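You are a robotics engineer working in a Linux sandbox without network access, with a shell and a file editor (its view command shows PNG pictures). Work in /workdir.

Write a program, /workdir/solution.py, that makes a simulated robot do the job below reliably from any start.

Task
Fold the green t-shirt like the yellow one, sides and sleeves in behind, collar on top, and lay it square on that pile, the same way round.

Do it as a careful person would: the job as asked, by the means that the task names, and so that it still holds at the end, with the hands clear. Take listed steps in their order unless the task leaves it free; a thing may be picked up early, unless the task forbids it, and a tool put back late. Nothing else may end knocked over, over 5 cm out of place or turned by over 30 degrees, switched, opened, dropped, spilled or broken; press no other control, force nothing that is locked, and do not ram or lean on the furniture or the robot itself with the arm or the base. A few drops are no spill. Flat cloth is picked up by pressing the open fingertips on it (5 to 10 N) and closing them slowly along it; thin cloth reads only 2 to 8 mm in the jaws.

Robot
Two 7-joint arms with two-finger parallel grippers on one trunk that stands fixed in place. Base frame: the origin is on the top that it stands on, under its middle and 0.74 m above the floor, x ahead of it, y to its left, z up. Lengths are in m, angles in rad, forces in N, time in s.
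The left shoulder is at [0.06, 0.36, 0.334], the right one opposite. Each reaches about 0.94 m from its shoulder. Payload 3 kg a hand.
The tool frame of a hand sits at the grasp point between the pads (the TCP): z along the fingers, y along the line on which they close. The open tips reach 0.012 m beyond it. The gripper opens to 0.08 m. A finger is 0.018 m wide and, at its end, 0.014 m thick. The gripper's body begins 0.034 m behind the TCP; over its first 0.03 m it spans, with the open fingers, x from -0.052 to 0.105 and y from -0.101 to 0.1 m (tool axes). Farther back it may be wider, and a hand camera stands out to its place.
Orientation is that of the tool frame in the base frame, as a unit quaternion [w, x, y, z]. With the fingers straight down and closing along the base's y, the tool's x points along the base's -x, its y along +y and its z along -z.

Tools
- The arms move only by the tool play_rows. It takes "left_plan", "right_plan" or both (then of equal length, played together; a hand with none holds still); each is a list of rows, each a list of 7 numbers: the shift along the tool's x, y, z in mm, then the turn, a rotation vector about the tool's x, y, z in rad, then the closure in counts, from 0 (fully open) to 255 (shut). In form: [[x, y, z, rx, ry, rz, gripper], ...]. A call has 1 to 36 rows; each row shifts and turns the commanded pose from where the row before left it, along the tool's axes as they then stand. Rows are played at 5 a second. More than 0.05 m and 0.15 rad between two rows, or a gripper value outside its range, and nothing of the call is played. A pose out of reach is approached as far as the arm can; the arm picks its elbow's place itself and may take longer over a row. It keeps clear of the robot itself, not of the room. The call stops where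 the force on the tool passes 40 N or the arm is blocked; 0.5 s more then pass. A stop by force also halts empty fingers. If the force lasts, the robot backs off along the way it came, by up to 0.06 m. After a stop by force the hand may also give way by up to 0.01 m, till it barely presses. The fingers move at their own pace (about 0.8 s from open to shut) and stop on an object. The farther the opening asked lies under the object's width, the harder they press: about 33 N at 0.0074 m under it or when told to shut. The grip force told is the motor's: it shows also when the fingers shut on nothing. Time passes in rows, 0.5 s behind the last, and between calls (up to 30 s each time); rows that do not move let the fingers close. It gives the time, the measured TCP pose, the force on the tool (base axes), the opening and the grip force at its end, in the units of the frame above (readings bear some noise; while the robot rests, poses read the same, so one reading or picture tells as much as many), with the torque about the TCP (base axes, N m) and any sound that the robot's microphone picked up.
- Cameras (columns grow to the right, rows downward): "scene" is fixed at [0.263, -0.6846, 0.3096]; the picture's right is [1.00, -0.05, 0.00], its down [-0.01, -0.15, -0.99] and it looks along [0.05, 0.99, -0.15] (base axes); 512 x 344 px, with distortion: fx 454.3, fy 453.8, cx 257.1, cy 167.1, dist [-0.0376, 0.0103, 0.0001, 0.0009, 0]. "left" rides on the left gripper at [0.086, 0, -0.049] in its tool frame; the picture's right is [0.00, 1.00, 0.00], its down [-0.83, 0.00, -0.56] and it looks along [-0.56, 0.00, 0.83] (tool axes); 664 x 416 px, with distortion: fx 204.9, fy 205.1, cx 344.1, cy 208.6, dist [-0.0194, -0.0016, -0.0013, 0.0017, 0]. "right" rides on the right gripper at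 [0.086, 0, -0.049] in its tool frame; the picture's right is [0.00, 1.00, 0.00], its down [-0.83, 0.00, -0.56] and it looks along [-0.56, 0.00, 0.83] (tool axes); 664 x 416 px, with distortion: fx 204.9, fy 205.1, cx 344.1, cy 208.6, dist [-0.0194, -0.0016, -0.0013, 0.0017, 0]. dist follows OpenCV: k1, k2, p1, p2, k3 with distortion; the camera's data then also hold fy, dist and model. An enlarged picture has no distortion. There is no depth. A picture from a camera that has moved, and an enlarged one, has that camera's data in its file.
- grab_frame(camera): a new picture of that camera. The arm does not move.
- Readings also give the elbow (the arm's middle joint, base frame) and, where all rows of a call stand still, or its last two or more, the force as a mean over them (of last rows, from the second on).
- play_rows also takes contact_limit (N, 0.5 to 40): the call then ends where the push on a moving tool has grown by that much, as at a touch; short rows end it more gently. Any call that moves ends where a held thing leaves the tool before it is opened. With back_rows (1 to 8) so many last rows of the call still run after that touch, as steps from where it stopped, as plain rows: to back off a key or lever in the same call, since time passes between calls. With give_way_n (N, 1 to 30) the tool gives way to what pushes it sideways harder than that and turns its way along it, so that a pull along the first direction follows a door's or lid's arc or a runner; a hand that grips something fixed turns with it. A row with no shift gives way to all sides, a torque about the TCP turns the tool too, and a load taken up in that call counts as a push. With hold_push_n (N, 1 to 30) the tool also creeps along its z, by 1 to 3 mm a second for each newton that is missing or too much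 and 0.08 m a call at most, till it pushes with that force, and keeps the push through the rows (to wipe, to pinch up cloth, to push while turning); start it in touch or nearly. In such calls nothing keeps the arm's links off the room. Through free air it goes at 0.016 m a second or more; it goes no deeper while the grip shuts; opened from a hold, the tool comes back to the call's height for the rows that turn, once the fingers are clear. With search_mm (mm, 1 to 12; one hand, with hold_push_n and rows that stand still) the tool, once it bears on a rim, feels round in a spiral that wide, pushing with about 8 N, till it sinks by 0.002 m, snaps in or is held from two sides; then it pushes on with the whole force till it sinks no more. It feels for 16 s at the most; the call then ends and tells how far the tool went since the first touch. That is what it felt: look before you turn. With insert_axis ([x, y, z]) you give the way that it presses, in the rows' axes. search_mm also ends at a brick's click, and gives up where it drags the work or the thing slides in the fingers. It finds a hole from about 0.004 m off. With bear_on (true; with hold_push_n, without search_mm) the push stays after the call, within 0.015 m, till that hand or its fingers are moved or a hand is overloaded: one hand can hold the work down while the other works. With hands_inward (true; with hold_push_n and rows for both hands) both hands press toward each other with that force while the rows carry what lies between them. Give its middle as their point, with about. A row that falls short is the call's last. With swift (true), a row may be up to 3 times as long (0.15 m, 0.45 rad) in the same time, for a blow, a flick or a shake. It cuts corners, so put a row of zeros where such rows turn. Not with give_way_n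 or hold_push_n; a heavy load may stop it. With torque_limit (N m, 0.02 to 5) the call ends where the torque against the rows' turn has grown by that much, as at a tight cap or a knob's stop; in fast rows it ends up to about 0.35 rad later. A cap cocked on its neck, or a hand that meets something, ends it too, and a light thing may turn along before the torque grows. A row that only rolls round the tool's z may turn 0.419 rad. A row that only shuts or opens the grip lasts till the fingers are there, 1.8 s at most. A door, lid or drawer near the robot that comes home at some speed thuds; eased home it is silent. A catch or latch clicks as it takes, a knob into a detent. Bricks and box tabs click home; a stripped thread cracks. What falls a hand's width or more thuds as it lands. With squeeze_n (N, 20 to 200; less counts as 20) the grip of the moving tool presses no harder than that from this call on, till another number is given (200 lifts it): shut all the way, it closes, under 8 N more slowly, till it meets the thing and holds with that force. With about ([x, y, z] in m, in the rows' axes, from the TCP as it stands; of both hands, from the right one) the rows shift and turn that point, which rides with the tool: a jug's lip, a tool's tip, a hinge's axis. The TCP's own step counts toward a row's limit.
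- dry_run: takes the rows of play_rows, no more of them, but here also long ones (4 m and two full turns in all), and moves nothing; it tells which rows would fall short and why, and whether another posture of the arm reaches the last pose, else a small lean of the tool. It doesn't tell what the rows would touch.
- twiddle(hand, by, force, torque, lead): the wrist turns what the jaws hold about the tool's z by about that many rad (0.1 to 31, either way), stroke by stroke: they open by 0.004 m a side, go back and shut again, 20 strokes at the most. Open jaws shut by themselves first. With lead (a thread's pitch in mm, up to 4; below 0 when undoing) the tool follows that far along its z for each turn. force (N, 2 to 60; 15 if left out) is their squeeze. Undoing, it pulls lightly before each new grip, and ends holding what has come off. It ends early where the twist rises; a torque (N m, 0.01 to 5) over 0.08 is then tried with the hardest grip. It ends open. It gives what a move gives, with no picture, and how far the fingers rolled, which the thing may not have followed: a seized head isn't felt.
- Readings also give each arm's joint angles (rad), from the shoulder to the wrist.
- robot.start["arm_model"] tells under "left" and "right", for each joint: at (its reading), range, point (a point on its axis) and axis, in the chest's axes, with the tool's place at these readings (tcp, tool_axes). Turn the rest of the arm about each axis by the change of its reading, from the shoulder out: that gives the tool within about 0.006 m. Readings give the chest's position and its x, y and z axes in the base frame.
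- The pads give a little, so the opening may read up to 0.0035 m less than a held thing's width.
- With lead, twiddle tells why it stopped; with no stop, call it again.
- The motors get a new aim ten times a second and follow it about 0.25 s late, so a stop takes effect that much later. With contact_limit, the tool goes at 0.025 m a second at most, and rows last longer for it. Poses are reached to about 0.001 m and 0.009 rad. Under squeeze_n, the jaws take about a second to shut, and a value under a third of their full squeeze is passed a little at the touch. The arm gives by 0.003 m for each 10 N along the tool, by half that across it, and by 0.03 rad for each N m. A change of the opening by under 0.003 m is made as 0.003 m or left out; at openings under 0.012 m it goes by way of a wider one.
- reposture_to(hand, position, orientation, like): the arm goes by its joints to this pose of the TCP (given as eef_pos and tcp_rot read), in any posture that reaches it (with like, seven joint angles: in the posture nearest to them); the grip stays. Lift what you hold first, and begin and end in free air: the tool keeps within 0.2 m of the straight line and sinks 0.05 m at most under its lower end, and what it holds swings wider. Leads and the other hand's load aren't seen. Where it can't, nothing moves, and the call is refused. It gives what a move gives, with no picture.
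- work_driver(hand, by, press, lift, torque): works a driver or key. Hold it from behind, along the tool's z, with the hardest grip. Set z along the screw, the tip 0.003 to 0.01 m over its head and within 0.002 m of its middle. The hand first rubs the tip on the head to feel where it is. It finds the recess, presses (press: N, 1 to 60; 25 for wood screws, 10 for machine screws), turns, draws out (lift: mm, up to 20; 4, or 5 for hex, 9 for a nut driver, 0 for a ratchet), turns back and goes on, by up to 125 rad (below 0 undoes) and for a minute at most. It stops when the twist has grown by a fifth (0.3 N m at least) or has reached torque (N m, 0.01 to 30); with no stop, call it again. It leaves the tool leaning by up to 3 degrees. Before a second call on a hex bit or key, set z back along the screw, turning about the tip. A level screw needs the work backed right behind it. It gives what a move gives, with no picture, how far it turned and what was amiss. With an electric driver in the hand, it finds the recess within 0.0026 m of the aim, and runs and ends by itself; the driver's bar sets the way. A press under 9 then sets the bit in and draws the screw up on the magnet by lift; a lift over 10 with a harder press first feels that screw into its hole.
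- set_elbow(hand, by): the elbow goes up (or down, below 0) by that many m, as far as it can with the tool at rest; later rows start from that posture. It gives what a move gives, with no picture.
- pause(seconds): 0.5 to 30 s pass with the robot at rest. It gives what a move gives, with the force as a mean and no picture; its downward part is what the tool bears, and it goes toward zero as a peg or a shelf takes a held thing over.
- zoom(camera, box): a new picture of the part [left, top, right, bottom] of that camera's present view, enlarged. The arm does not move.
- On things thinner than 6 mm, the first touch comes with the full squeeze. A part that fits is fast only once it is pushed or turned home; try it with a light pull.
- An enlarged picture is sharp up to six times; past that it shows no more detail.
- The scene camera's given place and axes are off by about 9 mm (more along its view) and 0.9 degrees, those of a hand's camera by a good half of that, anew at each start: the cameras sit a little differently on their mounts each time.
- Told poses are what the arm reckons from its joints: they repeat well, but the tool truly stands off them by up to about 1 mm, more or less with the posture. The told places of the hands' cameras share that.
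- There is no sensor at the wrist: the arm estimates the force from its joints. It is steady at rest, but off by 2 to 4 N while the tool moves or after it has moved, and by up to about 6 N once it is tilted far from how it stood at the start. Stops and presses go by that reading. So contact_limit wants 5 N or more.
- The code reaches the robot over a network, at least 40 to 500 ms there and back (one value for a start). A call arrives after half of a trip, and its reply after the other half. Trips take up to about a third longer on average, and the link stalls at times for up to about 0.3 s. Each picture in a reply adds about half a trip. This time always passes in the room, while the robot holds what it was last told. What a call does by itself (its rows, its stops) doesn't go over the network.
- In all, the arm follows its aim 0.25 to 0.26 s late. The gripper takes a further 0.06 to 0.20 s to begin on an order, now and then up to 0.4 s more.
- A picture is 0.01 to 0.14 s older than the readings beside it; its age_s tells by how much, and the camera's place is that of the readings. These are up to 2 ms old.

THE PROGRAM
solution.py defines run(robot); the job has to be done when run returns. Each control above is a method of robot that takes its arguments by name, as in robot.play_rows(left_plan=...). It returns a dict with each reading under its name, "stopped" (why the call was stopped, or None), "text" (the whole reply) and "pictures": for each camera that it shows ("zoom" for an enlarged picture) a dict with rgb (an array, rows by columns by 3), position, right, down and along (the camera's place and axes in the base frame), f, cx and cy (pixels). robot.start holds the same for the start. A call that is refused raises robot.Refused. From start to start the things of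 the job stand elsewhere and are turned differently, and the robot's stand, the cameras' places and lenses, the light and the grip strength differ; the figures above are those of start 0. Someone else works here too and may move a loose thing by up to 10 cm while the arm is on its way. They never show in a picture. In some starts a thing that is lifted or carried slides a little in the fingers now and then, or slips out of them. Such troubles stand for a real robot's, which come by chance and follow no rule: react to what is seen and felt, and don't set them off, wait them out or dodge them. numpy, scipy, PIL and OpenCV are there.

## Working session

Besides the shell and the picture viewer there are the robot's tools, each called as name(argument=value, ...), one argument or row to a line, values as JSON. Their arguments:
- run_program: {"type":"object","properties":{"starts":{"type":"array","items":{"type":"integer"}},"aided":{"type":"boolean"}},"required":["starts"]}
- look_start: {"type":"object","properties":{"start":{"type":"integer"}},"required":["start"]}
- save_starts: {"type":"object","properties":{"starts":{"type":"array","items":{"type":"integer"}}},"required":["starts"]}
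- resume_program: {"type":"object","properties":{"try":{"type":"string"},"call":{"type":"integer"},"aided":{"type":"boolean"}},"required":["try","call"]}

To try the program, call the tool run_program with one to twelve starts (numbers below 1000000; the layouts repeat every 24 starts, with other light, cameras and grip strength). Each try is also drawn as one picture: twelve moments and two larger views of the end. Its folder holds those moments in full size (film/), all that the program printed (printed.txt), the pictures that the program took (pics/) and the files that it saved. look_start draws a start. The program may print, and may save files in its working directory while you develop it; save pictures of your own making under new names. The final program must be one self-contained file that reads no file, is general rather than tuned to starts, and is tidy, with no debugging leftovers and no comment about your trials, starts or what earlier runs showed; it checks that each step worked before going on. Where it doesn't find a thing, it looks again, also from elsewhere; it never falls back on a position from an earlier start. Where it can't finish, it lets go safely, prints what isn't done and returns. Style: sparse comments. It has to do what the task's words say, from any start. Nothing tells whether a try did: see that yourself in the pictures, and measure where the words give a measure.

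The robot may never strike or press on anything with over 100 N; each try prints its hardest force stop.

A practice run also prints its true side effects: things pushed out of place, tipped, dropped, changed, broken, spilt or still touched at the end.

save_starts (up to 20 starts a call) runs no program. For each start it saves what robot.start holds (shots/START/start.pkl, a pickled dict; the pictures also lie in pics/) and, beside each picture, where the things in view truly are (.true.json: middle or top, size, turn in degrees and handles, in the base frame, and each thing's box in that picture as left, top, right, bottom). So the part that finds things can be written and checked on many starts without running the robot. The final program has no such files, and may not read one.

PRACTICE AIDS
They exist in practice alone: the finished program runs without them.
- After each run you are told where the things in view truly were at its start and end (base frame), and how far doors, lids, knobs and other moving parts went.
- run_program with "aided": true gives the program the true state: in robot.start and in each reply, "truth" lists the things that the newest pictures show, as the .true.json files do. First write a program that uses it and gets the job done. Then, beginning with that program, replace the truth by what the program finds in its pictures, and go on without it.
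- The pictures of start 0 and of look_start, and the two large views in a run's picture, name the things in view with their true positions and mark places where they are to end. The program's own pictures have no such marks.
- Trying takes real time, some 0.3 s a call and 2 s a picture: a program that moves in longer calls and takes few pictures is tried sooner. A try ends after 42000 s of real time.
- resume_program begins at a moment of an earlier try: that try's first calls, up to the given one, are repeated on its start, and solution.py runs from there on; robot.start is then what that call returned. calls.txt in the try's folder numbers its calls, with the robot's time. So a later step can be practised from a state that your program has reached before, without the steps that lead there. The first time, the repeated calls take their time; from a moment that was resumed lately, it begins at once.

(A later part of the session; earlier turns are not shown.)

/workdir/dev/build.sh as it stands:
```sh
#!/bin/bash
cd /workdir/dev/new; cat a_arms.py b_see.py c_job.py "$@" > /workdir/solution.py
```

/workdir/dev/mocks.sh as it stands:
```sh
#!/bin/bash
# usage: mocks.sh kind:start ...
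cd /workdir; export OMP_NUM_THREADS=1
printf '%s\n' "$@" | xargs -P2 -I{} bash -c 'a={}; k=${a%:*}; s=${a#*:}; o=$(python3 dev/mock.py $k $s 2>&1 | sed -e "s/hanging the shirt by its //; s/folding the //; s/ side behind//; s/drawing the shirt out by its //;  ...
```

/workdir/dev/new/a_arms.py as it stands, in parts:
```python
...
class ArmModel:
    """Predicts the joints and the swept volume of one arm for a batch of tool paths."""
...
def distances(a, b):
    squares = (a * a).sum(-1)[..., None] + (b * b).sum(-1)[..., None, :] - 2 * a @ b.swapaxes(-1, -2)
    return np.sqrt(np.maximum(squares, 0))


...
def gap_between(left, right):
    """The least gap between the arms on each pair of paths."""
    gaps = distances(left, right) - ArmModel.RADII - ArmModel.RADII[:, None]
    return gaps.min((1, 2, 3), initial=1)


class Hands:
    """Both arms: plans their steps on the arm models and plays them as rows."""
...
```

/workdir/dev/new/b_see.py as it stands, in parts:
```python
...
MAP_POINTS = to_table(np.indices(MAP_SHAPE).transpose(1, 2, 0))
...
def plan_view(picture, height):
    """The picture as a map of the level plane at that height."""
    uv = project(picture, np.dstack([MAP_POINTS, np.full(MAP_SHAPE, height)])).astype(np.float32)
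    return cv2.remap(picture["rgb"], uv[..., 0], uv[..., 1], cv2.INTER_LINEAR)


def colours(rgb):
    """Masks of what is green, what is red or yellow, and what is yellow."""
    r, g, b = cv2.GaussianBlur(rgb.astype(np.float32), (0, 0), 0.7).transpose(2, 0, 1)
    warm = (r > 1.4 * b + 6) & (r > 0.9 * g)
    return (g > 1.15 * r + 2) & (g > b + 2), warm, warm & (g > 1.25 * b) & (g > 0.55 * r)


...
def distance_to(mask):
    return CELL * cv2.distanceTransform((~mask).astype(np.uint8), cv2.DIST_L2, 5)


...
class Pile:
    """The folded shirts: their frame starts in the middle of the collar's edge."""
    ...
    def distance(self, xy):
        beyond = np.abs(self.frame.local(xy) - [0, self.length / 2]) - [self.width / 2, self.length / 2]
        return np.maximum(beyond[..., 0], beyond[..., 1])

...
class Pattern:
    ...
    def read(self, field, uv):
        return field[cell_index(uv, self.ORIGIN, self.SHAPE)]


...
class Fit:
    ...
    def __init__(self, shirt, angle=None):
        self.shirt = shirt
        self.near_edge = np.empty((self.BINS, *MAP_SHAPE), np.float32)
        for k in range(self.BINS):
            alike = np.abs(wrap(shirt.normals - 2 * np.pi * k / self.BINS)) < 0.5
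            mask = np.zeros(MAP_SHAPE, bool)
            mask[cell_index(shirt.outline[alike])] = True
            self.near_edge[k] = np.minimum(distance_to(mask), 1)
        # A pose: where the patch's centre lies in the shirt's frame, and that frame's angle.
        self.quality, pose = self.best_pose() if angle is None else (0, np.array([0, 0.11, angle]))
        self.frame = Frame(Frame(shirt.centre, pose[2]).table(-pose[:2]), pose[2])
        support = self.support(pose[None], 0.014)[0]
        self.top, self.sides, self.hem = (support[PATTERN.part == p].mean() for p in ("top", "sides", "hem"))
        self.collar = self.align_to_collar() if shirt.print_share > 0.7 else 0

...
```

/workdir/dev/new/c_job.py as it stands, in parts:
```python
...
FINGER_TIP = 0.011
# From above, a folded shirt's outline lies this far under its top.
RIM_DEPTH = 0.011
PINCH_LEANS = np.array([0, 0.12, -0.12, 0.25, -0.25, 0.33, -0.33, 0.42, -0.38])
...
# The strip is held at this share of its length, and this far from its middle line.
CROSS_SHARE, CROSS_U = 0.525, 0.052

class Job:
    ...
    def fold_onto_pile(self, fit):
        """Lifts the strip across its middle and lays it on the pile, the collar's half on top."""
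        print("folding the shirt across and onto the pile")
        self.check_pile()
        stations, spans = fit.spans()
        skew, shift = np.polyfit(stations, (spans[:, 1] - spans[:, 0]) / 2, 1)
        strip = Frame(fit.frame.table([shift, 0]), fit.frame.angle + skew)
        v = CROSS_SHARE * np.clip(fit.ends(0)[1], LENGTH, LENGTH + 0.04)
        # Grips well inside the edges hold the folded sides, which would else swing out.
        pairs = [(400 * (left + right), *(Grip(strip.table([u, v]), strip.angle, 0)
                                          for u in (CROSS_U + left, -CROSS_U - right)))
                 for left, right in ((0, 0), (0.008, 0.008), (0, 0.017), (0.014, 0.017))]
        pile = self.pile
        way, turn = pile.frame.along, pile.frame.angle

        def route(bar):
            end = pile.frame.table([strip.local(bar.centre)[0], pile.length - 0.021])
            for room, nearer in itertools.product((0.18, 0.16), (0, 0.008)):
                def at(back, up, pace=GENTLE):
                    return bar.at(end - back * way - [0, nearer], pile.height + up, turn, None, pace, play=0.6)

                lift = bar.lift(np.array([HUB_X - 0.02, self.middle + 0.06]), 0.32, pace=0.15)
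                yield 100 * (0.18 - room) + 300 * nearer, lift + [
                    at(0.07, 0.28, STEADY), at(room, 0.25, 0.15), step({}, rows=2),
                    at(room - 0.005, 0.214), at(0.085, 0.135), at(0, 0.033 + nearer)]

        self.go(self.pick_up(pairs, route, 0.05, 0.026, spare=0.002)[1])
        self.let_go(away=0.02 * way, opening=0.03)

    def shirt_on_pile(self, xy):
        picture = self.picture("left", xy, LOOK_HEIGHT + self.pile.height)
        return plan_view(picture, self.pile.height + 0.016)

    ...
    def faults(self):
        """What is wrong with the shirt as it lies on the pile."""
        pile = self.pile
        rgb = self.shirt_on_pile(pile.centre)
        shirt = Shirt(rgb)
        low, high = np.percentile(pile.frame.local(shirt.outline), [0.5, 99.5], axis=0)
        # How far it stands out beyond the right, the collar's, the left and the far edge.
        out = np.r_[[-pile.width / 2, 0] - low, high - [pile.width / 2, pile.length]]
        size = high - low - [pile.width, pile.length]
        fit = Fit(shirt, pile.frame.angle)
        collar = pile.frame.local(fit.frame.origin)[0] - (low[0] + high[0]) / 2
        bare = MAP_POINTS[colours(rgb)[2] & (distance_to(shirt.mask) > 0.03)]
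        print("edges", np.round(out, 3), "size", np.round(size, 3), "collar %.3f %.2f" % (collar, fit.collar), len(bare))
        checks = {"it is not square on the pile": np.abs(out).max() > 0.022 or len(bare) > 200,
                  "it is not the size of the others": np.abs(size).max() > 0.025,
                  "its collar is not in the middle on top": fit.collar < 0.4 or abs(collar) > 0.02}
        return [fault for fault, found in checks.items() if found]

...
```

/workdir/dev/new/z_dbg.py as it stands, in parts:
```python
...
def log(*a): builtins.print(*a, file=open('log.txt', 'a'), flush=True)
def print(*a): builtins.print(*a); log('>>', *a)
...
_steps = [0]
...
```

```bash
cd /workdir; cat > tmp/dbg3.py <<'E'
_reh2 = ArmModel.rehearse; _rec = {}
def rehearse(s, *a):
    out = _reh2(s, *a); _rec[s.side] = (a, out); return out
ArmModel.rehearse = rehearse
_s2 = Hands.search
def search(s, *a, **kw):
    out = _s2(s, *a, **kw)
    if out[1] is None and _steps[0] == 3:
        for sd in (1, -1):
            (q, st, g), (q1, b, m) = _rec[sd]
            for k in range(9): log(sd, st[k, -1], np.round(q1[k], 1), m[k])
        L, R = _rec[1][1][1][:9], _rec[-1][1][1][:9]
        a_, b_ = np.indices((9, 9)).reshape(2, -1)
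        log(gap_between(L[a_], R[b_]).reshape(9, 9))
        gaps = (distances(L[1], R[1]) - ArmModel.RADII - ArmModel.RADII[:, None])[-1]; log(np.unravel_index(gaps.argmin(), gaps.shape))
        raise SystemExit
    return out
Hands.search = search
E
dev/build.sh z_dbg.py ../../tmp/dbg3.py; python3 dev/mock.py near 9; tail -30 runs/m_start9/log.txt | cut -c1-200; dev/build.sh z_dbg.py
```

```text
folding the first side behind
folding the second side behind
folding the shirt across and onto the pile
    failed at 3.0 {1: 'm0=0.050 q=[ 0.8  0.6 -0.1  2.   0.3  0.7 -2.7]', -1: 'm1=0.046 q=[-0.2  0.7  0.8  2.3 -0.4  0.7  1. ]'}
1 [ 0.456 -0.035  0.026 -3.193  0.33  -0.017  0.05 ] [ 0.8  0.7 -0.   1.9  0.3  0.8 -2.7] [0.05  0.092 0.15  0.212 0.404 0.132 0.048]
1 [ 0.457 -0.035  0.026 -3.193  0.379 -0.02   0.05 ] [ 0.8  0.7 -0.   1.9  0.3  0.9 -2.7] [0.05  0.09  0.151 0.212 0.407 0.132 0.037]
1 [ 0.454 -0.035  0.026 -3.193  0.25  -0.013  0.05 ] [ 0.8  0.6 -0.1  2.   0.3  0.7 -2.7] [0.05  0.093 0.149 0.212 0.388 0.13  0.052]
1 [ 0.451 -0.034  0.026 -3.193  0.12  -0.006  0.05 ] [ 0.9  0.6 -0.1  2.1  0.2  0.6 -2.6] [0.05  0.091 0.146 0.212 0.362 0.125 0.052]
1 [ 0.448 -0.034  0.026 -3.193  0.     0.     0.05 ] [ 0.9  0.6 -0.1  2.2  0.2  0.4 -2.5] [0.05  0.084 0.143 0.211 0.339 0.113 0.052]
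1 [ 0.446 -0.034  0.026 -3.193 -0.12   0.006  0.05 ] [ 1.   0.6 -0.2  2.2  0.1  0.3 -2.4] [0.05  0.077 0.14  0.192 0.317 0.098 0.052]
1 [ 0.443 -0.034  0.026 -3.193 -0.25   0.013  0.05 ] [ 1.2  0.6 -0.4  2.3  0.   0.1 -2.3] [0.05  0.067 0.135 0.164 0.294 0.078 0.052]
1 [ 0.441 -0.034  0.026 -3.193 -0.33   0.017  0.05 ] [ 1.3  0.6 -0.5  2.3 -0.   0.  -2.2] [0.05  0.058 0.133 0.141 0.279 0.065 0.052]
1 [ 0.438 -0.034  0.026 -3.193 -0.419  0.022  0.05 ] [ 1.5  0.7 -0.6  2.3 -0.1 -0.  -2.1] [0.05  0.05  0.131 0.11  0.261 0.051 0.052]
-1 [ 0.337 -0.029  0.026 -0.052 -0.33   0.017  0.05 ] [ 0.3  0.4  0.4  2.5 -1.6  0.4  2.1] [ 0.049 -0.003  0.17   0.137  0.124  0.103  0.048]
-1 [ 0.336 -0.028  0.026 -0.052 -0.379  0.02   0.05 ] [ 0.4  0.4  0.5  2.5 -1.7  0.5  2.1] [ 0.049 -0.003  0.17   0.136  0.125  0.103  0.041]
-1 [ 0.339 -0.029  0.026 -0.052 -0.25   0.013  0.05 ] [ 0.3  0.5  0.5  2.5 -1.5  0.4  2.1] [ 0.05  -0.003  0.17   0.138  0.124  0.103  0.051]
-1 [ 0.342 -0.029  0.026 -0.052 -0.12   0.006  0.05 ] [ 0.2  0.5  0.5  2.5 -1.2  0.3  1.9] [0.05  0.013 0.17  0.143 0.123 0.106 0.052]
-1 [ 0.344 -0.029  0.026 -0.052  0.     0.     0.05 ] [ 0.1  0.5  0.6  2.5 -1.   0.4  1.6] [0.05  0.023 0.17  0.145 0.124 0.113 0.052]
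-1 [ 0.347 -0.029  0.026 -0.052  0.12  -0.006  0.05 ] [-0.   0.6  0.7  2.5 -0.8  0.4  1.4] [0.05  0.032 0.17  0.148 0.126 0.117 0.052]
-1 [ 0.35  -0.029  0.026 -0.052  0.25  -0.013  0.05 ] [-0.1  0.6  0.8  2.4 -0.6  0.5  1.2] [0.05  0.042 0.17  0.152 0.129 0.118 0.052]
-1 [ 0.352 -0.029  0.026 -0.052  0.33  -0.017  0.05 ] [-0.2  0.7  0.8  2.4 -0.5  0.6  1.1] [0.05  0.046 0.17  0.154 0.131 0.118 0.052]
-1 [ 0.354 -0.029  0.026 -0.052  0.419 -0.022  0.05 ] [-0.2  0.7  0.8  2.3 -0.4  0.7  1. ] [0.05  0.046 0.17  0.157 0.135 0.117 0.052]
[[-0.016 -0.012 -0.02  -0.021 -0.032 -0.06  -0.081 -0.079 -0.072]
 [-0.004  0.001 -0.009 -0.01  -0.022 -0.048 -0.074 -0.08  -0.071]
 [-0.035 -0.031 -0.037 -0.035 -0.051 -0.075 -0.08  -0.072 -0.081]
 [-0.058 -0.056 -0.055 -0.057 -0.074 -0.078 -0.077 -0.082 -0.087]
 [-0.061 -0.064 -0.065 -0.088 -0.091 -0.074 -0.081 -0.082 -0.085]
 [-0.081 -0.07  -0.098 -0.101 -0.082 -0.088 -0.096 -0.095 -0.091]
 [-0.095 -0.091 -0.091 -0.093 -0.099 -0.096 -0.107 -0.09  -0.092]
 [-0.08  -0.082 -0.091 -0.106 -0.098 -0.095 -0.09  -0.095 -0.09 ]
 [-0.094 -0.087 -0.104 -0.101 -0.085 -0.091 -0.092 -0.09  -0.093]]
(np.int64(12), np.int64(13))
  plan 32 options cpu 0.1 best ['1003.0']
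```

```bash
cd /workdir; python3 - <<'E'
import glob,re,numpy as np
for f in sorted(glob.glob('runs/018_start*/log.txt')):
    last=''
    for l in open(f):
        if l.startswith('>>'): last=l.strip()[3:40]
        for m in re.finditer(r'([lr]):\[([^\]]*)\] w=\S+ F=\[[^\]]*\] q=\[([^\]]*)\]',l):
            q=np.array(m[3].split(),float)
            if (q[5]<0.25 or abs(q[4])>1.1) and 'hold' not in l: print(f[9:17],last,l.split()[0],m[1],m[2],q)
E
```

```text
start0/l drawing the shirt out by its tips t=61.5 r  0.377 -0.035  0.029 [ 0.7  0.4  0.1  2.5 -0.1  0.2 -1.8]
start0/l drawing the shirt out by its tips t=87.7 l 0.431 0.142 0.031 [ 0.6  0.4 -0.1  2.6  0.1  0.2 -2.5]
start0/l hanging the shirt by its top t=115.6 l 0.426 0.193 0.027 [ 0.9  0.4 -0.3  2.6  0.7  0.2 -3.1]
start0/l hanging the shirt by its top t=115.6 r  0.195 -0.024  0.026 [ 0.9  0.3  0.1  2.8 -0.7 -0.1 -0.1]
start0/l folding the second side behind t=231.1 l 0.333 0.173 0.022 [ 0.5  0.3  0.   2.8 -0.8  0.2 -0.4]
start0/l folding the second side behind t=248.4 l 0.341 0.178 0.027 [ 0.7  0.3 -0.3  2.8 -1.2 -0.1  0. ]
start0/l folding the second side behind t=248.4 r  0.322 -0.165  0.025 [ 0.9  0.3 -0.5  2.8 -1.1 -0.1  0.1]
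start0/l folding the second side behind t=250.6 l 0.341 0.177 0.077 [ 0.3  0.1  0.2  2.9 -0.6  0.1 -0.6]
start0/l folding the second side behind t=250.6 r  0.322 -0.165  0.076 [ 0.5  0.  -0.   2.9 -0.6  0.1 -0.4]
start0/l folding the shirt across and onto the t=264.6 r  0.332 -0.004  0.027 [ 0.9  0.4 -0.1  2.5 -0.5  0.1  1.4]
start1/l drawing the shirt out by its tips t=52.0 l 0.342 0.019 0.031 [ 0.6  0.4  0.2  2.5 -0.3  0.2  0.9]
start1/l drawing the shirt out by its tips t=74.2 r  0.404 -0.164  0.029 [ 0.2  0.3  0.2  2.7 -0.5  0.2  0.5]
start1/l hanging the shirt by its top t=103.8 l 0.438 0.204 0.027 [ 0.2  0.4  0.1  2.7 -0.2  0.1  0.2]
start1/l hanging the shirt by its hem t=135.1 l 0.456 0.13  0.022 [ 0.3  0.4  0.1  2.5 -0.2  0.2 -1. ]
start1/l hanging the shirt by its hem t=135.1 r  0.447 -0.137  0.022 [ 0.3  0.4  0.2  2.5 -0.4  0.2 -0.7]
start1/l folding the second side behind t=204.8 l 0.341 0.164 0.022 [ 0.4  0.3  0.1  2.8 -0.8  0.2 -0.4]
start1/l folding the second side behind t=222.8 l 0.348 0.17  0.027 [ 0.7  0.3 -0.3  2.8 -1.2 -0.  -0. ]
start1/l folding the second side behind t=222.8 r  0.323 -0.192  0.028 [ 0.3  0.3  0.   2.8 -1.7  0.   0.5]
start1/l folding the second side behind t=224.6 l 0.348 0.17  0.077 [ 0.3  0.1  0.2  2.9 -0.6  0.1 -0.6]
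start1/l folding the second side behind t=224.6 r  0.323 -0.192  0.077 [ 0.2  0.   0.2  3.  -0.8  0.1 -0.3]
start10/ drawing the shirt out by its tips t=49.6 l 0.355 0.023 0.031 [ 0.6  0.4  0.2  2.5 -0.3  0.2  0.9]
start10/ drawing the shirt out by its tips t=75.9 r  0.35  -0.184  0.03  [ 0.2  0.3  0.3  2.8 -0.1  0.2  0.6]
start10/ hanging the shirt by its top t=108.1 l 0.454 0.227 0.027 [ 0.4  0.4 -0.1  2.6  0.2  0.2 -3.1]
start10/ hanging the shirt by its hem t=141.3 l 0.468 0.132 0.022 [ 0.5  0.4 -0.   2.5  0.   0.2 -1.1]
start10/ hanging the shirt by its hem t=141.3 r  0.473 -0.148  0.024 [ 0.1  0.5  0.2  2.5 -0.4  0.2 -0.8]
start10/ folding the second side behind t=206.5 r  0.344 -0.185  0.022 [ 0.6  0.3 -0.1  2.8 -0.6  0.1 -0.5]
start10/ folding the second side behind t=224.5 l 0.34  0.2   0.026 [ 0.8  0.3 -0.4  2.8 -1.1  0.1 -0.1]
start10/ folding the second side behind t=224.5 r  0.353 -0.189  0.026 [ 0.8  0.3 -0.4  2.8 -0.9  0.1 -0.2]
start10/ folding the second side behind t=226.2 l 0.34  0.2   0.076 [ 0.7  0.  -0.3  2.9 -0.8  0.2 -0.4]
start10/ folding the second side behind t=226.2 r  0.353 -0.19   0.077 [ 0.7  0.1 -0.2  2.9 -0.7  0.2 -0.5]
start10/ folding the shirt across and onto the t=238.7 l  0.343 -0.01   0.026 [-1.  -0.9  2.2  2.4  1.4  0.6  0.1]
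start11/ setback: a move was cut short t=69.8 l  0.381 -0.055  0.079 [0.5 0.4 0.3 2.4 0.1 0.2 0.3]
start11/ setback: a move was cut short t=125.8 l  0.38  -0.058  0.079 [0.5 0.4 0.4 2.4 0.1 0.2 0.3]
start11/ drawing the shirt out by its tips t=168.0 l 0.395 0.048 0.031 [ 0.6  0.4  0.1  2.5 -0.2  0.2 -2.1]
start11/ setback: a move was cut short t=184.5 l  0.379 -0.056  0.079 [0.6 0.4 0.3 2.4 0.2 0.2 0.2]
start11/ drawing the shirt out by its tips t=193.3 r  0.465 -0.222  0.047 [ 0.2  0.3  0.1  2.6 -0.2  0.2 -0.6]
start11/ setback: a move was cut short t=242.8 l  0.381 -0.056  0.079 [0.6 0.4 0.3 2.4 0.1 0.2 0.2]
start11/ setback: a move was cut short t=298.9 l  0.381 -0.057  0.079 [0.5 0.4 0.3 2.4 0.1 0.2 0.3]
start14/ drawing the shirt out by its tips t=51.6 l 0.346 0.017 0.03  [ 0.6  0.4  0.2  2.5 -0.3  0.2  0.9]
start14/ drawing the shirt out by its tips t=74.8 r  0.41 -0.16  0.03 [ 0.3  0.3  0.2  2.7 -0.4  0.2  0.5]
start14/ hanging the shirt by its top t=100.0 l 0.448 0.205 0.028 [ 0.1  0.4  0.2  2.6 -0.4  0.2  0.5]
start14/ hanging the shirt by its hem t=130.4 l 0.442 0.131 0.022 [ 0.2  0.4  0.2  2.5 -0.4  0.2 -0.8]
start14/ hanging the shirt by its hem t=130.4 r  0.45  -0.139  0.02  [ 0.4  0.4  0.1  2.5 -0.2  0.2 -0.8]
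start14/ folding the second side behind t=191.9 r  0.337 -0.174  0.023 [ 0.6  0.3 -0.1  2.8 -0.7  0.1 -0.5]
start14/ folding the second side behind t=207.5 l 0.329 0.194 0.027 [ 0.2  0.3  0.1  2.7 -1.6  0.1  0.4]
start14/ folding the second side behind t=207.5 r  0.345 -0.181  0.026 [ 0.8  0.3 -0.4  2.8 -1.  -0.1 -0.2]
start14/ folding the second side behind t=209.2 l 0.328 0.194 0.076 [ 0.1  0.   0.3  3.  -0.8  0.1 -0.4]
start14/ folding the second side behind t=209.2 r  0.345 -0.181  0.076 [ 0.4  0.1  0.   2.9 -0.6  0.1 -0.6]
start2/l drawing the shirt out by its tips t=55.8 l 0.344 0.013 0.03  [ 0.6  0.4  0.2  2.5 -0.3  0.2  1. ]
start2/l drawing the shirt out by its tips t=78.3 r  0.357 -0.164  0.03  [ 0.4  0.3  0.1  2.8 -0.3  0.1  0.8]
start2/l hanging the shirt by its top t=107.6 l 0.433 0.225 0.028 [ 0.5  0.3 -0.1  2.7  0.2  0.1 -3.1]
start2/l hanging the shirt by its hem t=138.3 l 0.476 0.139 0.022 [ 0.6  0.4 -0.1  2.4  0.1  0.2 -1.3]
start2/l hanging the shirt by its hem t=138.3 r  0.457 -0.143  0.021 [ 0.6  0.4 -0.1  2.5  0.1  0.2 -1. ]
start2/l folding the second side behind t=202.2 l 0.347 0.172 0.022 [ 0.4  0.3  0.   2.8 -0.7  0.2 -0.4]
start2/l folding the second side behind t=216.8 l 0.354 0.176 0.026 [ 0.7  0.3 -0.4  2.8 -1.  -0.1 -0.3]
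start2/l folding the second side behind t=218.3 l 0.354 0.178 0.076 [ 0.3  0.1  0.1  2.9 -0.6  0.1 -0.6]
start22/ drawing the shirt out by its tips t=47.2 l 0.344 0.016 0.03  [ 0.6  0.4  0.2  2.5 -0.3  0.2  0.9]
start22/ drawing the shirt out by its tips t=69.5 r  0.453 -0.173  0.03  [ 0.2  0.4  0.2  2.6 -0.3  0.2  0.3]
start22/ hanging the shirt by its top t=90.6 l 0.429 0.216 0.028 [ 0.3  0.3  0.   2.7 -0.1  0.1  0.2]
start22/ hanging the shirt by its top t=90.6 r  0.222 -0.108  0.028 [ 0.4  0.3  0.5  2.8 -1.2  0.4 -0.2]
start22/ hanging the shirt by its hem t=116.5 l 0.462 0.125 0.022 [ 0.4  0.4  0.1  2.5 -0.2  0.2 -1. ]
start22/ hanging the shirt by its hem t=116.5 r  0.451 -0.153  0.022 [ 0.3  0.4  0.1  2.5 -0.2  0.2 -0.8]
start22/ folding the second side behind t=169.1 r  0.328 -0.168  0.021 [ 0.5  0.3  0.   2.8 -0.7  0.2 -0.4]
start22/ folding the second side behind t=187.1 l 0.319 0.183 0.027 [ 0.5  0.3 -0.1  2.8 -1.6  0.   0.4]
start22/ folding the second side behind t=187.1 r  0.337 -0.172  0.027 [ 0.7  0.3 -0.3  2.8 -1.2 -0.1 -0. ]
start22/ folding the second side behind t=188.8 l 0.32  0.184 0.077 [ 0.3  0.   0.1  3.  -0.7  0.1 -0.4]
start22/ folding the second side behind t=188.8 r  0.337 -0.172  0.077 [ 0.4  0.1  0.1  2.9 -0.6  0.1 -0.5]
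start3/l drawing the shirt out by its tips t=77.0 l 0.413 0.139 0.029 [ 0.5  0.4  0.   2.6 -0.   0.2  0.5]
start3/l hanging the shirt by its top t=102.0 l 0.335 0.025 0.028 [ 0.7  0.4  0.1  2.6 -0.1  0.2 -0.6]
start3/l hanging the shirt by its top t=102.0 r  0.445 -0.198  0.028 [ 0.4  0.4  0.   2.6 -0.   0.2 -2.6]
start3/l folding the second side behind t=208.6 l 0.348 0.188 0.026 [ 1.   0.3 -0.5  2.8 -0.7  0.  -0.4]
start3/l folding the second side behind t=208.6 r  0.327 -0.192  0.027 [-0.1  0.3  0.4  2.8 -1.7  0.1  0.4]
start3/l folding the second side behind t=210.1 l 0.348 0.188 0.076 [ 1.   0.1 -0.5  2.9 -0.6  0.2 -0.5]
start3/l folding the second side behind t=210.1 r  0.327 -0.191  0.077 [-0.2  0.   0.6  3.  -0.8  0.1 -0.4]
start3/l folding the shirt across and onto the t=223.7 r 0.335 0.009 0.025 [-1.3 -0.6  2.5  2.5  1.   0.2  0.4]
start4/l drawing the shirt out by its tips t=23.5 r  0.291 -0.033  0.047 [ 0.5  0.3  0.4  2.7 -0.5  0.2  1.2]
start4/l drawing the shirt out by its tips t=47.9 l 0.35  0.018 0.03  [ 0.6  0.4  0.2  2.5 -0.3  0.2  1. ]
start4/l drawing the shirt out by its tips t=69.2 r  0.384 -0.143  0.029 [ 0.3  0.3  0.2  2.7 -0.4  0.1  0.6]
start4/l hanging the shirt by its top t=92.8 l 0.434 0.199 0.028 [0.4 0.3 0.  2.7 0.  0.1 0.1]
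start4/l hanging the shirt by its hem t=123.0 l 0.45  0.129 0.021 [ 0.6  0.4 -0.   2.5  0.1  0.2 -1.2]
start4/l hanging the shirt by its hem t=123.0 r  0.436 -0.135  0.021 [ 0.4  0.4  0.1  2.5 -0.3  0.2 -0.7]
start4/l folding the second side behind t=184.9 l 0.329 0.171 0.022 [ 0.3  0.3  0.2  2.8 -1.   0.2 -0.2]
start4/l folding the second side behind t=202.0 l 0.336 0.175 0.026 [ 0.7  0.3 -0.3  2.7 -1.4 -0.1  0.1]
start4/l folding the second side behind t=202.0 r  0.318 -0.182  0.026 [ 0.2  0.3  0.1  2.8 -1.6  0.1  0.4]
start4/l folding the second side behind t=208.4 l 0.336 0.175 0.075 [ 0.4  0.1  0.1  2.9 -0.7  0.1 -0.5]
start4/l folding the second side behind t=208.4 r  0.318 -0.182  0.076 [ 0.1  0.   0.4  3.  -0.7  0.1 -0.3]
start5/l drawing the shirt out by its tips t=51.0 l 0.346 0.018 0.029 [ 0.6  0.4  0.2  2.5 -0.3  0.2  0.9]
start5/l drawing the shirt out by its tips t=69.8 r  0.446 -0.181  0.029 [ 0.2  0.4  0.2  2.6 -0.3  0.2  0.3]
start5/l hanging the shirt by its top t=101.2 l 0.461 0.225 0.028 [ 0.3  0.4 -0.   2.6  0.   0.2 -3. ]
start5/l hanging the shirt by its top t=101.2 r  0.193 -0.094  0.03  [-0.7 -0.5  2.3  2.8  1.2  0.3  1.4]
start5/l hanging the shirt by its hem t=131.6 l 0.464 0.131 0.022 [ 0.4  0.4  0.1  2.5 -0.1  0.2 -0.9]
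start5/l hanging the shirt by its hem t=131.6 r  0.464 -0.159  0.021 [ 0.1  0.5  0.3  2.5 -0.5  0.2 -0.7]
start5/l folding the second side behind t=187.8 l 0.327 0.176 0.022 [ 0.5  0.3  0.   2.8 -0.7  0.2 -0.3]
start5/l folding the second side behind t=187.8 r  0.342 -0.192  0.021 [ 0.4  0.3  0.   2.8 -0.8  0.2 -0.4]
start5/l folding the second side behind t=201.4 l 0.338 0.181 0.026 [ 0.7  0.3 -0.4  2.8 -1.3 -0.1  0.1]
start5/l folding the second side behind t=201.4 r  0.354 -0.196  0.027 [ 0.7  0.3 -0.4  2.8 -1.2 -0.1 -0.1]
start5/l folding the second side behind t=203.8 l 0.338 0.182 0.076 [ 0.4  0.1  0.1  2.9 -0.7  0.1 -0.4]
start5/l folding the second side behind t=203.8 r  0.353 -0.196  0.076 [ 0.2  0.1  0.1  2.9 -0.6  0.1 -0.6]
start5/l setback: a move was cut short t=235.1 r  0.396 -0.07   0.079 [-0.   0.3  0.6  2.7  0.1  0.1 -1.1]
start5/l drawing the shirt out by its tips t=283.3 l  0.265 -0.034  0.03  [ 0.7  0.4  0.3  2.5 -0.4  0.2 -1.3]
start5/l drawing the shirt out by its tips t=330.5 l 0.443 0.149 0.03  [ 0.3  0.4  0.1  2.6 -0.2  0.2  0.7]
start5/l hanging the shirt by its top t=360.8 r  0.465 -0.205  0.027 [ 0.4  0.4 -0.   2.6  0.   0.2 -2.8]
start7/l drawing the shirt out by its tips t=66.0 r  0.446 -0.156  0.029 [ 0.3  0.4  0.1  2.6 -0.2  0.2  0.2]
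start7/l hanging the shirt by its top t=92.9 l 0.439 0.207 0.027 [ 0.2  0.4  0.1  2.6 -0.2  0.1 -2.7]
start7/l hanging the shirt by its hem t=121.6 l 0.454 0.14  0.024 [ 0.3  0.4  0.2  2.5 -0.3  0.2 -0.9]
start7/l hanging the shirt by its hem t=121.6 r  0.46  -0.138  0.024 [ 0.5  0.4 -0.   2.5  0.   0.2 -1. ]
start7/l folding the second side behind t=177.8 l 0.344 0.184 0.023 [-0.6  0.6  1.1  2.8  1.  -0.2 -2.3]
start7/l folding the second side behind t=192.1 l 0.35  0.179 0.027 [ 0.2  0.3  0.1  2.7 -1.5  0.1  0.1]
start7/l folding the second side behind t=192.1 r  0.32  -0.182  0.026 [ 0.6  0.3 -0.2  2.8 -1.2  0.1  0.2]
start7/l folding the second side behind t=194.4 l 0.35  0.178 0.076 [-0.   0.1  0.4  2.9 -0.8  0.1 -0.5]
start7/l folding the second side behind t=194.4 r  0.319 -0.181  0.075 [ 0.5  0.  -0.   2.9 -0.8  0.2 -0.2]
start7/l folding the shirt across and onto the t=206.0 r 0.339 0.003 0.025 [ 0.8  0.4  0.1  2.5 -0.6  0.2  1.5]
start9/l drawing the shirt out by its tips t=139.2 l 0.363 0.094 0.03  [ 0.5  0.3  0.1  2.7 -0.2  0.1 -1.8]
start9/l hanging the shirt by its top t=167.4 l 0.441 0.146 0.028 [ 0.8  0.4 -0.3  2.6 -0.1  0.1 -1.7]
```

```bash
cd /workdir; python3 - <<'E'
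p='dev/new/c_job.py'; s=open(p).read()
s=s.replace("CROSS_SHARE, CROSS_U = 0.525, 0.052","CROSS_SHARE, CROSS_U = 0.525, 0.058")
s=s.replace("((0, 0), (0.008, 0.008), (0, 0.017), (0.014, 0.017))","((0, 0), (0.005, 0.005), (0, 0.012), (0.012, 0.012))")
open(p,'w').write(s)
p='dev/new/b_see.py'; s=open(p).read()
s=s.replace("if shirt.print_share > 0.7 else 0","if shirt.print_share > 0.6 else 0")
open(p,'w').write(s)
E
dev/build.sh z_dbg.py
cat > tmp/faults.py <<'E'
import sys,glob,pickle,re,numpy as np,importlib.util,os
os.chdir('/workdir/tmp')
sp=importlib.util.spec_from_file_location('sol','/workdir/solution.py'); S=importlib.util.module_from_spec(sp); sp.loader.exec_module(S)
run=sys.argv[1]
for s in sys.argv[2].split(','):
    d=f'/workdir/runs/{run}_start{s}'; fs=sorted(glob.glob(d+'/p*_top.pkl')); L=open(d+'/log.txt').read()
    err=np.array(re.search(r'find_pile.*err \[([^\]]*)\]',L)[1].split(),float); h=float(re.search(r'find_pile.* h (\S+)',L)[1])
    def view(f,z):
        p,t=pickle.load(open(f,'rb')); return S.plan_view({**p,'position':np.array(p['position'])-err},z),t
    pile=None
    for f in fs[-2:-5:-1]:
        p,t=pickle.load(open(f,'rb'))
        if p['position'][1]>0.25: pile=S.Pile(view(f,h-S.RIM_DEPTH)[0],h); break
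    j=S.Job.__new__(S.Job); j.pile=pile; rgb,t=view(fs[-1],h+0.016); j.shirt_on_pile=lambda xy: rgb
    print(s,pile.centre,'%.3f %.3f'%(pile.length,pile.width),t and t.get('corners'),t and t.get('top_z')); print('  ',j.faults())
E
python3 tmp/faults.py 018 0,1,2,3,4,7,10
```

```text
0 [0.32  0.435] 0.218 0.182 [[0.226, 0.527, 0.049], [0.242, 0.332, 0.044], [0.432, 0.358, 0.069], [0.412, 0.526, 0.067]] 0.082
edges [0.011 0.004 0.017 0.004] size [0.028 0.008] collar -0.017 0.79 715
   ['it is not square on the pile', 'it is not the size of the others']
1 [0.322 0.435] 0.217 0.181 [[0.22, 0.52, 0.061], [0.246, 0.322, 0.057], [0.425, 0.353, 0.061], [0.415, 0.517, 0.049]] 0.079
edges [0.019 0.003 0.009 0.004] size [0.028 0.007] collar -0.003 0.93 641
   ['it is not square on the pile', 'it is not the size of the others']
2 [0.322 0.436] 0.218 0.182 [[0.242, 0.531, 0.062], [0.252, 0.339, 0.049], [0.44, 0.362, 0.059], [0.429, 0.518, 0.072]] 0.087
edges [ 0.015 -0.012  0.017  0.009] size [ 0.033 -0.003] collar -0.002 0.83 245
   ['it is not square on the pile', 'it is not the size of the others']
3 [0.322 0.434] 0.218 0.182 [[0.236, 0.521, 0.053], [0.253, 0.335, 0.043], [0.429, 0.356, 0.057], [0.421, 0.522, 0.08]] 0.088
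edges [ 0.022 -0.009  0.007  0.012] size [0.029 0.004] collar 0.015 0.84 563
   ['it is not square on the pile', 'it is not the size of the others']
4 [0.321 0.436] 0.216 0.180 [[0.23, 0.531, 0.055], [0.258, 0.32, 0.025], [0.433, 0.363, 0.055], [0.415, 0.524, 0.068]] 0.082
edges [0.016 0.005 0.015 0.005] size [0.031 0.01 ] collar -0.008 0.92 153
   ['it is not the size of the others']Traceback (most recent call last):
  File "/workdir/tmp/faults.py", line 13, in <module>
    if p['position'][1]>0.25: pile=S.Pile(view(f,h-S.RIM_DEPTH)[0],h); break
                                   ~~~~~~^^^^^^^^^^^^^^^^^^^^^^^^^^^^
  File "/workdir/solution.py", line 493, in __init__
    raise Trouble("the yellow shirt is not in view")
sol.Trouble: the yellow shirt is not in view
```

```bash
cd /workdir; dev/mocks.sh near:9 far:1 near:22 near:7 far:11 near:14| grep ==; for s in 9 1 7 22 11 14; do echo == $s; grep -A12 "across and onto" runs/m_start$s/log.txt | grep -E "plan [0-9][0-9]|chose .* base [0-9.]* leans.{100}" | cut -c1-250; done
```

```text
== near:9: first;second;pile;edges [-0.01  -0.018  0.008  0.004] size [-0.002 -0.014] collar -0.007 0.66 21;done: the shirt lies folded on the pile;start 9 sim 90 real 18 ;
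== far:1: first;second;pile;edges [ 0.01  -0.024 -0.008  0.006] size [ 0.002 -0.018] collar 0.005 0.86 0;not done: it is not square on the pile;start 1 sim 94 real 18 ;
== near:7: first;second;pile;edges [ 0.012 -0.028  0.002 -0.004] size [ 0.014 -0.032] collar 0.009 0.50 0;not done: it is not square on the pile; it is not the size of the others;start 7 sim 96 real 16 ;
== near:22: first;second;pile;edges [ 0.03  -0.022  0.002  0.006] size [ 0.032 -0.016] collar 0.008 0.94 1;not done: it is not square on the pile; it is not the size of the others;start 22 sim 92 real 19 ;
== far:11: first;second;pile;edges [ 0.004 -0.026 -0.008  0.004] size [-0.004 -0.022] collar 0.002 0.00 9;not done: it is not square on the pile; its collar is not in the middle on top;start 11 sim 90 real 17 ;
== near:14: first;second;pile;edges [-0.01  -0.026  0.009 -0.   ] size [-0.001 -0.026] collar 0.004 0.82 2;not done: it is not square on the pile; it is not the size of the others;start 14 sim 91 real 17 ;
== 9
  plan 32 options cpu 1.9 best ['8.9', '5.2']
    chose 0 base 0.0 leans l0.6,-0.0 r0.2,0.0 | l0.4,-0.0 r-0.1,0.0 | l0.4,-0.0 r-0.1,0.0 | l0.5,-0.0 r-0.3,0.0 | l0.5,0.2 r-0.2,-0.2 | l0.2,0.3 r-0.2,-0.3 | l0.5,0.3 r-0.1,-0.3 | l0.7,0.3 r0.0,-0.3 |  | l0.8,0.3 r0.0,-0.3 | l0.6,0.3 r0.0,-0.3 | l0.4
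== 1
  plan 32 options cpu 2.0 best ['6.1', '5.3']
    chose 0 base 0.0 leans l0.2,0.2 r0.3,0.0 | l-0.2,-0.0 r0.4,0.0 | l-0.1,-0.0 r0.4,0.0 | l-0.3,-0.0 r0.5,0.0 | l0.0,0.2 r0.5,-0.2 | l0.0,0.5 r0.2,-0.3 | l0.3,0.3 r0.1,-0.3 | l0.5,0.4 r0.1,-0.3 |  | l0.5,0.3 r0.1,-0.3 | l0.4,0.3 r-0.1,-0.3 | l0.3,0.
== 7
  plan 32 options cpu 0.7 best ['4.3']
    chose 0 base 0.0 leans l0.2,-0.0 r0.3,0.0 | l-0.3,-0.0 r0.4,0.0 | l-0.4,-0.0 r0.3,0.0 | l-0.3,-0.0 r0.3,-0.2 | l-0.2,-0.1 r0.5,-0.4 | l0.0,0.3 r0.2,-0.3 | l0.1,0.3 r-0.0,-0.6 | l0.3,0.3 r0.2,-0.4 |  | l0.3,0.3 r0.2,-0.4 | l0.3,0.3 r-0.0,-0.4 | l0
== 22
  plan 32 options cpu 3.0 best ['1012.0', '6.3', '1012.0']
    chose 16 base 4.8 leans l-0.0,-0.0 r0.3,0.0 | l-0.4,-0.0 r0.2,0.0 | l-0.3,-0.0 r0.2,0.0 | l-0.5,-0.0 r0.2,0.0 | l-0.2,-0.1 r0.5,-0.1 | l0.0,0.2 r0.2,-0.5 | l0.3,0.2 r0.1,-0.2 | l0.5,0.4 r0.1,-0.2 |  | l0.5,0.2 r0.1,-0.2 | l0.4,0.2 r-0.1,-0.2 | l0
== 11
  plan 32 options cpu 0.8 best ['2.0']
    chose 0 base 0.0 leans l-0.1,-0.0 r0.3,0.0 | l-0.2,-0.0 r0.4,0.0 | l-0.1,-0.0 r0.4,0.0 | l-0.3,-0.0 r0.5,0.0 | l-0.2,0.2 r0.2,-0.2 | l-0.2,0.3 r0.2,-0.3 | l0.4,0.3 r0.2,-0.3 | l0.7,0.3 r0.0,-0.3 |  | l0.8,0.3 r0.0,-0.3 | l0.7,0.3 r0.0,-0.3 | l0.4
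== 14
  plan 32 options cpu 0.6 best ['4.7']
    chose 0 base 0.0 leans l0.6,-0.0 r-0.1,0.2 | l0.4,-0.0 r-0.1,0.0 | l0.4,-0.0 r-0.1,0.0 | l0.5,-0.0 r-0.3,0.0 | l0.5,0.2 r-0.2,-0.2 | l0.2,0.3 r-0.0,-0.3 | l0.4,0.3 r-0.1,-0.3 | l0.7,0.2 r0.1,-0.4 |  | l0.5,0.3 r0.1,-0.4 | l0.4,0.3 r-0.1,-0.3 | l0
```

```bash
cd /workdir; python3 - <<'E'
p='dev/new/c_job.py'; s=open(p).read()
s=s.replace("""        return plan_view(picture, self.pile.height + 0.016)""","""        return plan_view(picture, self.pile.height + 0.022)""")
s=s.replace("""        size = high - low - [pile.width, pile.length]
""","""        size = high - low - [pile.width, pile.length] - HIDDEN_RIM
""")
s=s.replace("""        bare = MAP_POINTS[colours(rgb)[2] & (distance_to(shirt.mask) > 0.03)]
""","""        bare = MAP_POINTS[colours(rgb)[2] & (distance_to(shirt.mask) > 0.03) & (pile.distance(MAP_POINTS) < 0.07)]
""")
s=s.replace("np.abs(out).max() > 0.022","np.abs(out - HIDDEN_RIM / 2).max() > 0.025")
s=s.replace("""# From above, a folded shirt's outline lies this far under its top.
RIM_DEPTH = 0.011""","""# From above, the pile's outline lies this far under its top, and looks this much too small.
RIM_DEPTH, HIDDEN_RIM = 0.011, 0.007""")
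open(p,'w').write(s)
s=open('tmp/faults.py').read().replace('h+0.016','h+0.022'); open('tmp/faults.py','w').write(s)
E
dev/build.sh z_dbg.py; python3 tmp/faults.py 018 0,1,2,3,4,10 | grep -v "^[0-9]"; dev/mocks.sh heap:9 down:11 hemfar:7 heap:14 down:22 hemfar:13 heap:5 down:0
```

```text
edges [0.011 0.002 0.017 0.002] size [ 0.021 -0.003] collar -0.013 0.78 0
   []
edges [0.019 0.003 0.009 0.004] size [ 0.021 -0.001] collar -0.006 0.96 0
   []
edges [ 0.014 -0.013  0.017  0.008] size [ 0.024 -0.012] collar 0.001 0.86 0
   []
edges [ 0.02  -0.01   0.006  0.01 ] size [ 0.019 -0.007] collar 0.017 0.87 0
   []
edges [0.016 0.003 0.013 0.003] size [ 0.022 -0.001] collar -0.009 0.93 0
   []
edges [ 0.022 -0.022  0.026  0.017] size [ 0.041 -0.012] collar 0.027 0.84 21
   ['it is not square on the pile', 'it is not the size of the others', 'its collar is not in the middle on top']
== down:11: hem;top;hem;first;second;pile;edges [-0.008 -0.022  0.002  0.002] size [-0.013 -0.027] collar -0.001 0.00 2;not done: it is not square on the pile; it is not the size of the others; its collar is not in the middle on top;start 11 sim 163 real 31 ;
  find_pile [0.323 0.334] a -0.001 h 0.046 size 0.236 0.198 err [-0.008 -0.     0.018] front 0.518
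   infeasible:  repos 2
== heap:9: tips;setback: the arms cannot get there;tips;setback: the arms cannot get there;tips;setback: the arms cannot get there;tips;setback: the arms cannot get there;tips;setback: the arms cannot get there;tips;setback: the arms cannot get there;tips;setback: the arms cannot get there;tips;setback: the arms cannot get there;tips;setback: the arms cannot get there;tips;setback: the arms cannot get there;tips;setback: the arms cannot get there;not done: the shirt is not folded and not on the pile;start 9 sim 301 real 41 ;
  find_pile [0.321 0.334] a 0.001 h 0.046 size 0.224 0.188 err [-0.001  0.004 -0.006] front 0.516
   infeasible:  repos 1
== heap:14: tips;top;hem;first;second;pile;edges [-0.01  -0.026 -0.002 -0.002] size [-0.019 -0.035] collar 0.000 0.00 8;not done: it is not square on the pile; it is not the size of the others; its collar is not in the middle on top;start 14 sim 206 real 29 ;
  find_pile [0.322 0.435] a -0.000 h 0.046 size 0.227 0.190 err [ 0.005 -0.003 -0.008] front 0.520
   infeasible:  repos 3
== hemfar:7: hem;top;hem;first;tips;top;hem;first;second;pile;edges [ 0.016 -0.03  -0.012  0.002] size [-0.003 -0.035] collar 0.004 0.00 4;not done: it is not square on the pile; it is not the size of the others; its collar is not in the middle on top;start 7 sim 323 real 50 ;
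  find_pile [0.322 0.535] a 0.001 h 0.046 size 0.228 0.194 err [-0.001 -0.001  0.003] front 0.520
   infeasible:  repos 4
== down:22: hem;first;second;pile;edges [-0.009 -0.027  0.004  0.002] size [-0.013 -0.032] collar 0.000 0.00 4;not done: it is not square on the pile; it is not the size of the others; its collar is not in the middle on top;start 22 sim 116 real 19 ;
  find_pile [0.321 0.435] a 0.000 h 0.046 size 0.226 0.190 err [ 0.006  0.007 -0.005] front 0.518
   infeasible:  repos 2
== hemfar:13: hem;tips;setback: the arms cannot get there;tips;setback: the arms cannot get there;tips;setback: the arms cannot get there;tips;setback: the arms cannot get there;tips;setback: the arms cannot get there;tips;setback: the arms cannot get there;tips;setback: the arms cannot get there;tips;setback: the arms cannot get there;tips;setback: the arms cannot get there;tips;setback: the arms cannot get there;tips;setback: the arms cannot get there;tips;setback: the arms cannot get there;not done: the shirt is not folded and not on the pile;start 13 sim 45 real 21 ;
  find_pile [0.321 0.335] a 0.000 h 0.046 size 0.232 0.198 err [ 0.016 -0.009  0.014] front 0.516
   infeasible:  repos 0
== down:0: hem;first;second;pile;edges [-0.008 -0.023 -0.004  0.004] size [-0.019 -0.026] collar 0.000 0.00 8;not done: it is not square on the pile; it is not the size of the others; its collar is not in the middle on top;start 0 sim 116 real 18 ;
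  find_pile [0.321 0.435] a -0.001 h 0.046 size 0.234 0.196 err [ 0.001 -0.001  0.012] front 0.516
   infeasible:  repos 1
== heap:5: tips;top;tips;top;tips;top;hem;not done: the shirt is not folded and not on the pile;start 5 sim 316 real 44 ;
  find_pile [0.32  0.434] a -0.000 h 0.046 size 0.229 0.194 err [0.007 0.004 0.006] front 0.518
   infeasible:  repos 4
```

```bash
cd /workdir; for s in 9 13; do echo == $s; grep -B14 -m1 "setback" runs/m_start$s/log.txt | cut -c1-260; done
```

```text
== 9
    chose 8 base 0.0 leans l0.2,0.0 r0.0,0.0 | r0.0,0.0 | r0.0,0.0 | r0.0,0.0 | r0.0,0.0 | r0.0,0.0 |  | r0.0,0.0 | r0.2,0.2 |
  t=20.2 real=4 play n=14 l:[0.46 0.49 0.33] w=0.0800 F=[0. 0. 0.] q=[ 0.06 -0.25 -0.32  2.3  -0.14  1.33 -0.59] r:[0.164 0.052 0.045] w=0.0599 F=[0. 0. 0.] q=[ 0.75  0.36  0.45  2.58 -0.61  0.27  0.65]
  t=23.4 real=4 play n=7 hold r:[0.164 0.052 0.015] w=0.0599 F=[0. 0. 7.] q=[ 0.85  0.46  0.33  2.54 -0.72  0.22  0.75]
  t=27.0 real=4 play n=9 hold r:[0.164 0.052 0.015] w=0.0040 F=[0. 0. 7.] q=[ 0.85  0.46  0.33  2.54 -0.72  0.22  0.75]
  t=33.6 real=5 play n=29 r:[ 0.38 -0.32  0.05] w=0.0040 F=[0. 0. 0.] q=[-0.21  0.19  0.33  2.74 -0.48  0.56  0.08]
  plan 5 options cpu 0.1 best ['0.1']
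    chose 0 base 0.0 leans l0.6,0.0 |  |
  t=36.0 real=5 play n=8 l:[ 0.394 -0.06   0.461] w=0.0800 F=[0. 0. 0.] q=[0.49 0.21 0.28 1.48 0.36 1.88 0.81]
pic 5 top {'own_corners': [[0.322, -0.019, 0.002], [0.381, 0.104, 0.002], [0.377, -0.014, 0.002], [0.375, -0.284, 0.002]], 'neck': [0.406, -0.26, 0.002], 'lies_open': 0, 'corners': None, 'top_z': None}
  tip_grip [0.378 0.101] [0.37  0.068] notch 0.023
  t=38.0 real=6 play n=4 r:[ 0.395 -0.32   0.1  ] w=0.0398 F=[0. 0. 0.] q=[-0.23  0.03  0.39  2.72 -0.29  0.69 -0.08]
    failed at 6.0 {1: 'm0=0.050 q=[0.9 0.3 0.2 1.4 0.2 1.  0.5]', -1: 'm0=0.050 q=[-0.4 -0.2  0.1  2.3 -0.   1.3 -0.7]'}
    failed at 6.0 {1: 'm0=0.050 q=[0.9 0.3 0.3 1.4 0.2 1.  0.5]', -1: 'm0=0.050 q=[-0.4 -0.2  0.1  2.3 -0.   1.3 -0.7]'}
  plan 6 options cpu 0.5 best ['1006.0', '1006.0']
>> setback: the arms cannot get there
== 13
  t=34.8 real=5 play n=24 l:[0.191 0.066 0.035] w=0.0040 F=[0.  2.2 0. ] q=[ 0.63  0.26  0.43  2.74  0.15  0.47 -0.65] r:[ 0.191 -0.194  0.035] w=0.0040 F=[0.  2.2 0. ] q=[ 0.66  0.2   0.16  2.85  0.09  0.73 -0.83]
  t=36.2 real=6 play n=3 l:[0.201 0.066 0.085] w=0.0220 F=[0. 0. 0.] q=[ 0.59  0.07  0.47  2.75  0.24  0.65 -0.72] r:[ 0.201 -0.194  0.085] w=0.0220 F=[0. 0. 0.] q=[ 0.65  0.    0.16  2.86  0.1   0.92 -0.85]
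  plan 5 options cpu 0.1 best ['1.7']
    chose 0 base 0.0 leans l0.6,0.0 r0.2,0.0 |  |
  t=38.2 real=6 play n=6 l:[ 0.394 -0.064  0.461] w=0.0800 F=[0. 0. 0.] q=[0.44 0.22 0.34 1.47 0.35 1.88 0.83] r:[ 0.46 -0.49  0.33] w=0.0220 F=[0. 0. 0.] q=[ 0.04 -0.25 -0.31  2.3  -0.14  1.33 -0.6 ]
pic 6 top {'own_corners': [[0.207, 0.09, 0.002], [0.206, -0.217, 0.002], [0.454, -0.161, 0.002], [0.458, 0.05, 0.002]], 'neck': [0.489, -0.073, 0.002], 'lies_open': 0, 'corners': None, 'top_z': None}
  fit A0.092 p0.95 q0.63 t0.00 s0.75 h0.00 c0.37 [ 0.557 -0.065] -3.14 len 0.365 spans [154 159 157 149 151 151 151 151] [134 142 148 148 148 150 150 150]
>> drawing the shirt out by its tips
  tip_grip [ 0.175 -0.213] [ 0.202 -0.19 ] notch 0.008
    failed at 6.0 {1: 'm0=0.050 q=[0.8 0.3 0.3 1.4 0.2 1.  0.5]', -1: 'm0=0.050 q=[ 0.  -0.2 -0.3  2.3 -0.1  1.3 -0.6]'}
    failed at 6.0 {1: 'm0=0.050 q=[0.8 0.3 0.3 1.4 0.2 1.  0.5]', -1: 'm0=0.050 q=[ 0.  -0.2 -0.3  2.3 -0.1  1.3 -0.6]'}
    failed at 6.0 {1: 'm0=0.050 q=[0.8 0.3 0.3 1.4 0.2 1.  0.5]', -1: 'm0=0.050 q=[ 0.  -0.2 -0.3  2.3 -0.1  1.3 -0.6]'}
    failed at 6.0 {1: 'm0=0.050 q=[0.8 0.3 0.3 1.4 0.2 1.  0.5]', -1: 'm0=0.050 q=[ 0.  -0.2 -0.3  2.3 -0.1  1.3 -0.6]'}
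  plan 12 options cpu 0.9 best ['1006.0', '1006.0', '1006.0', '1006.0']
>> setback: the arms cannot get there
```

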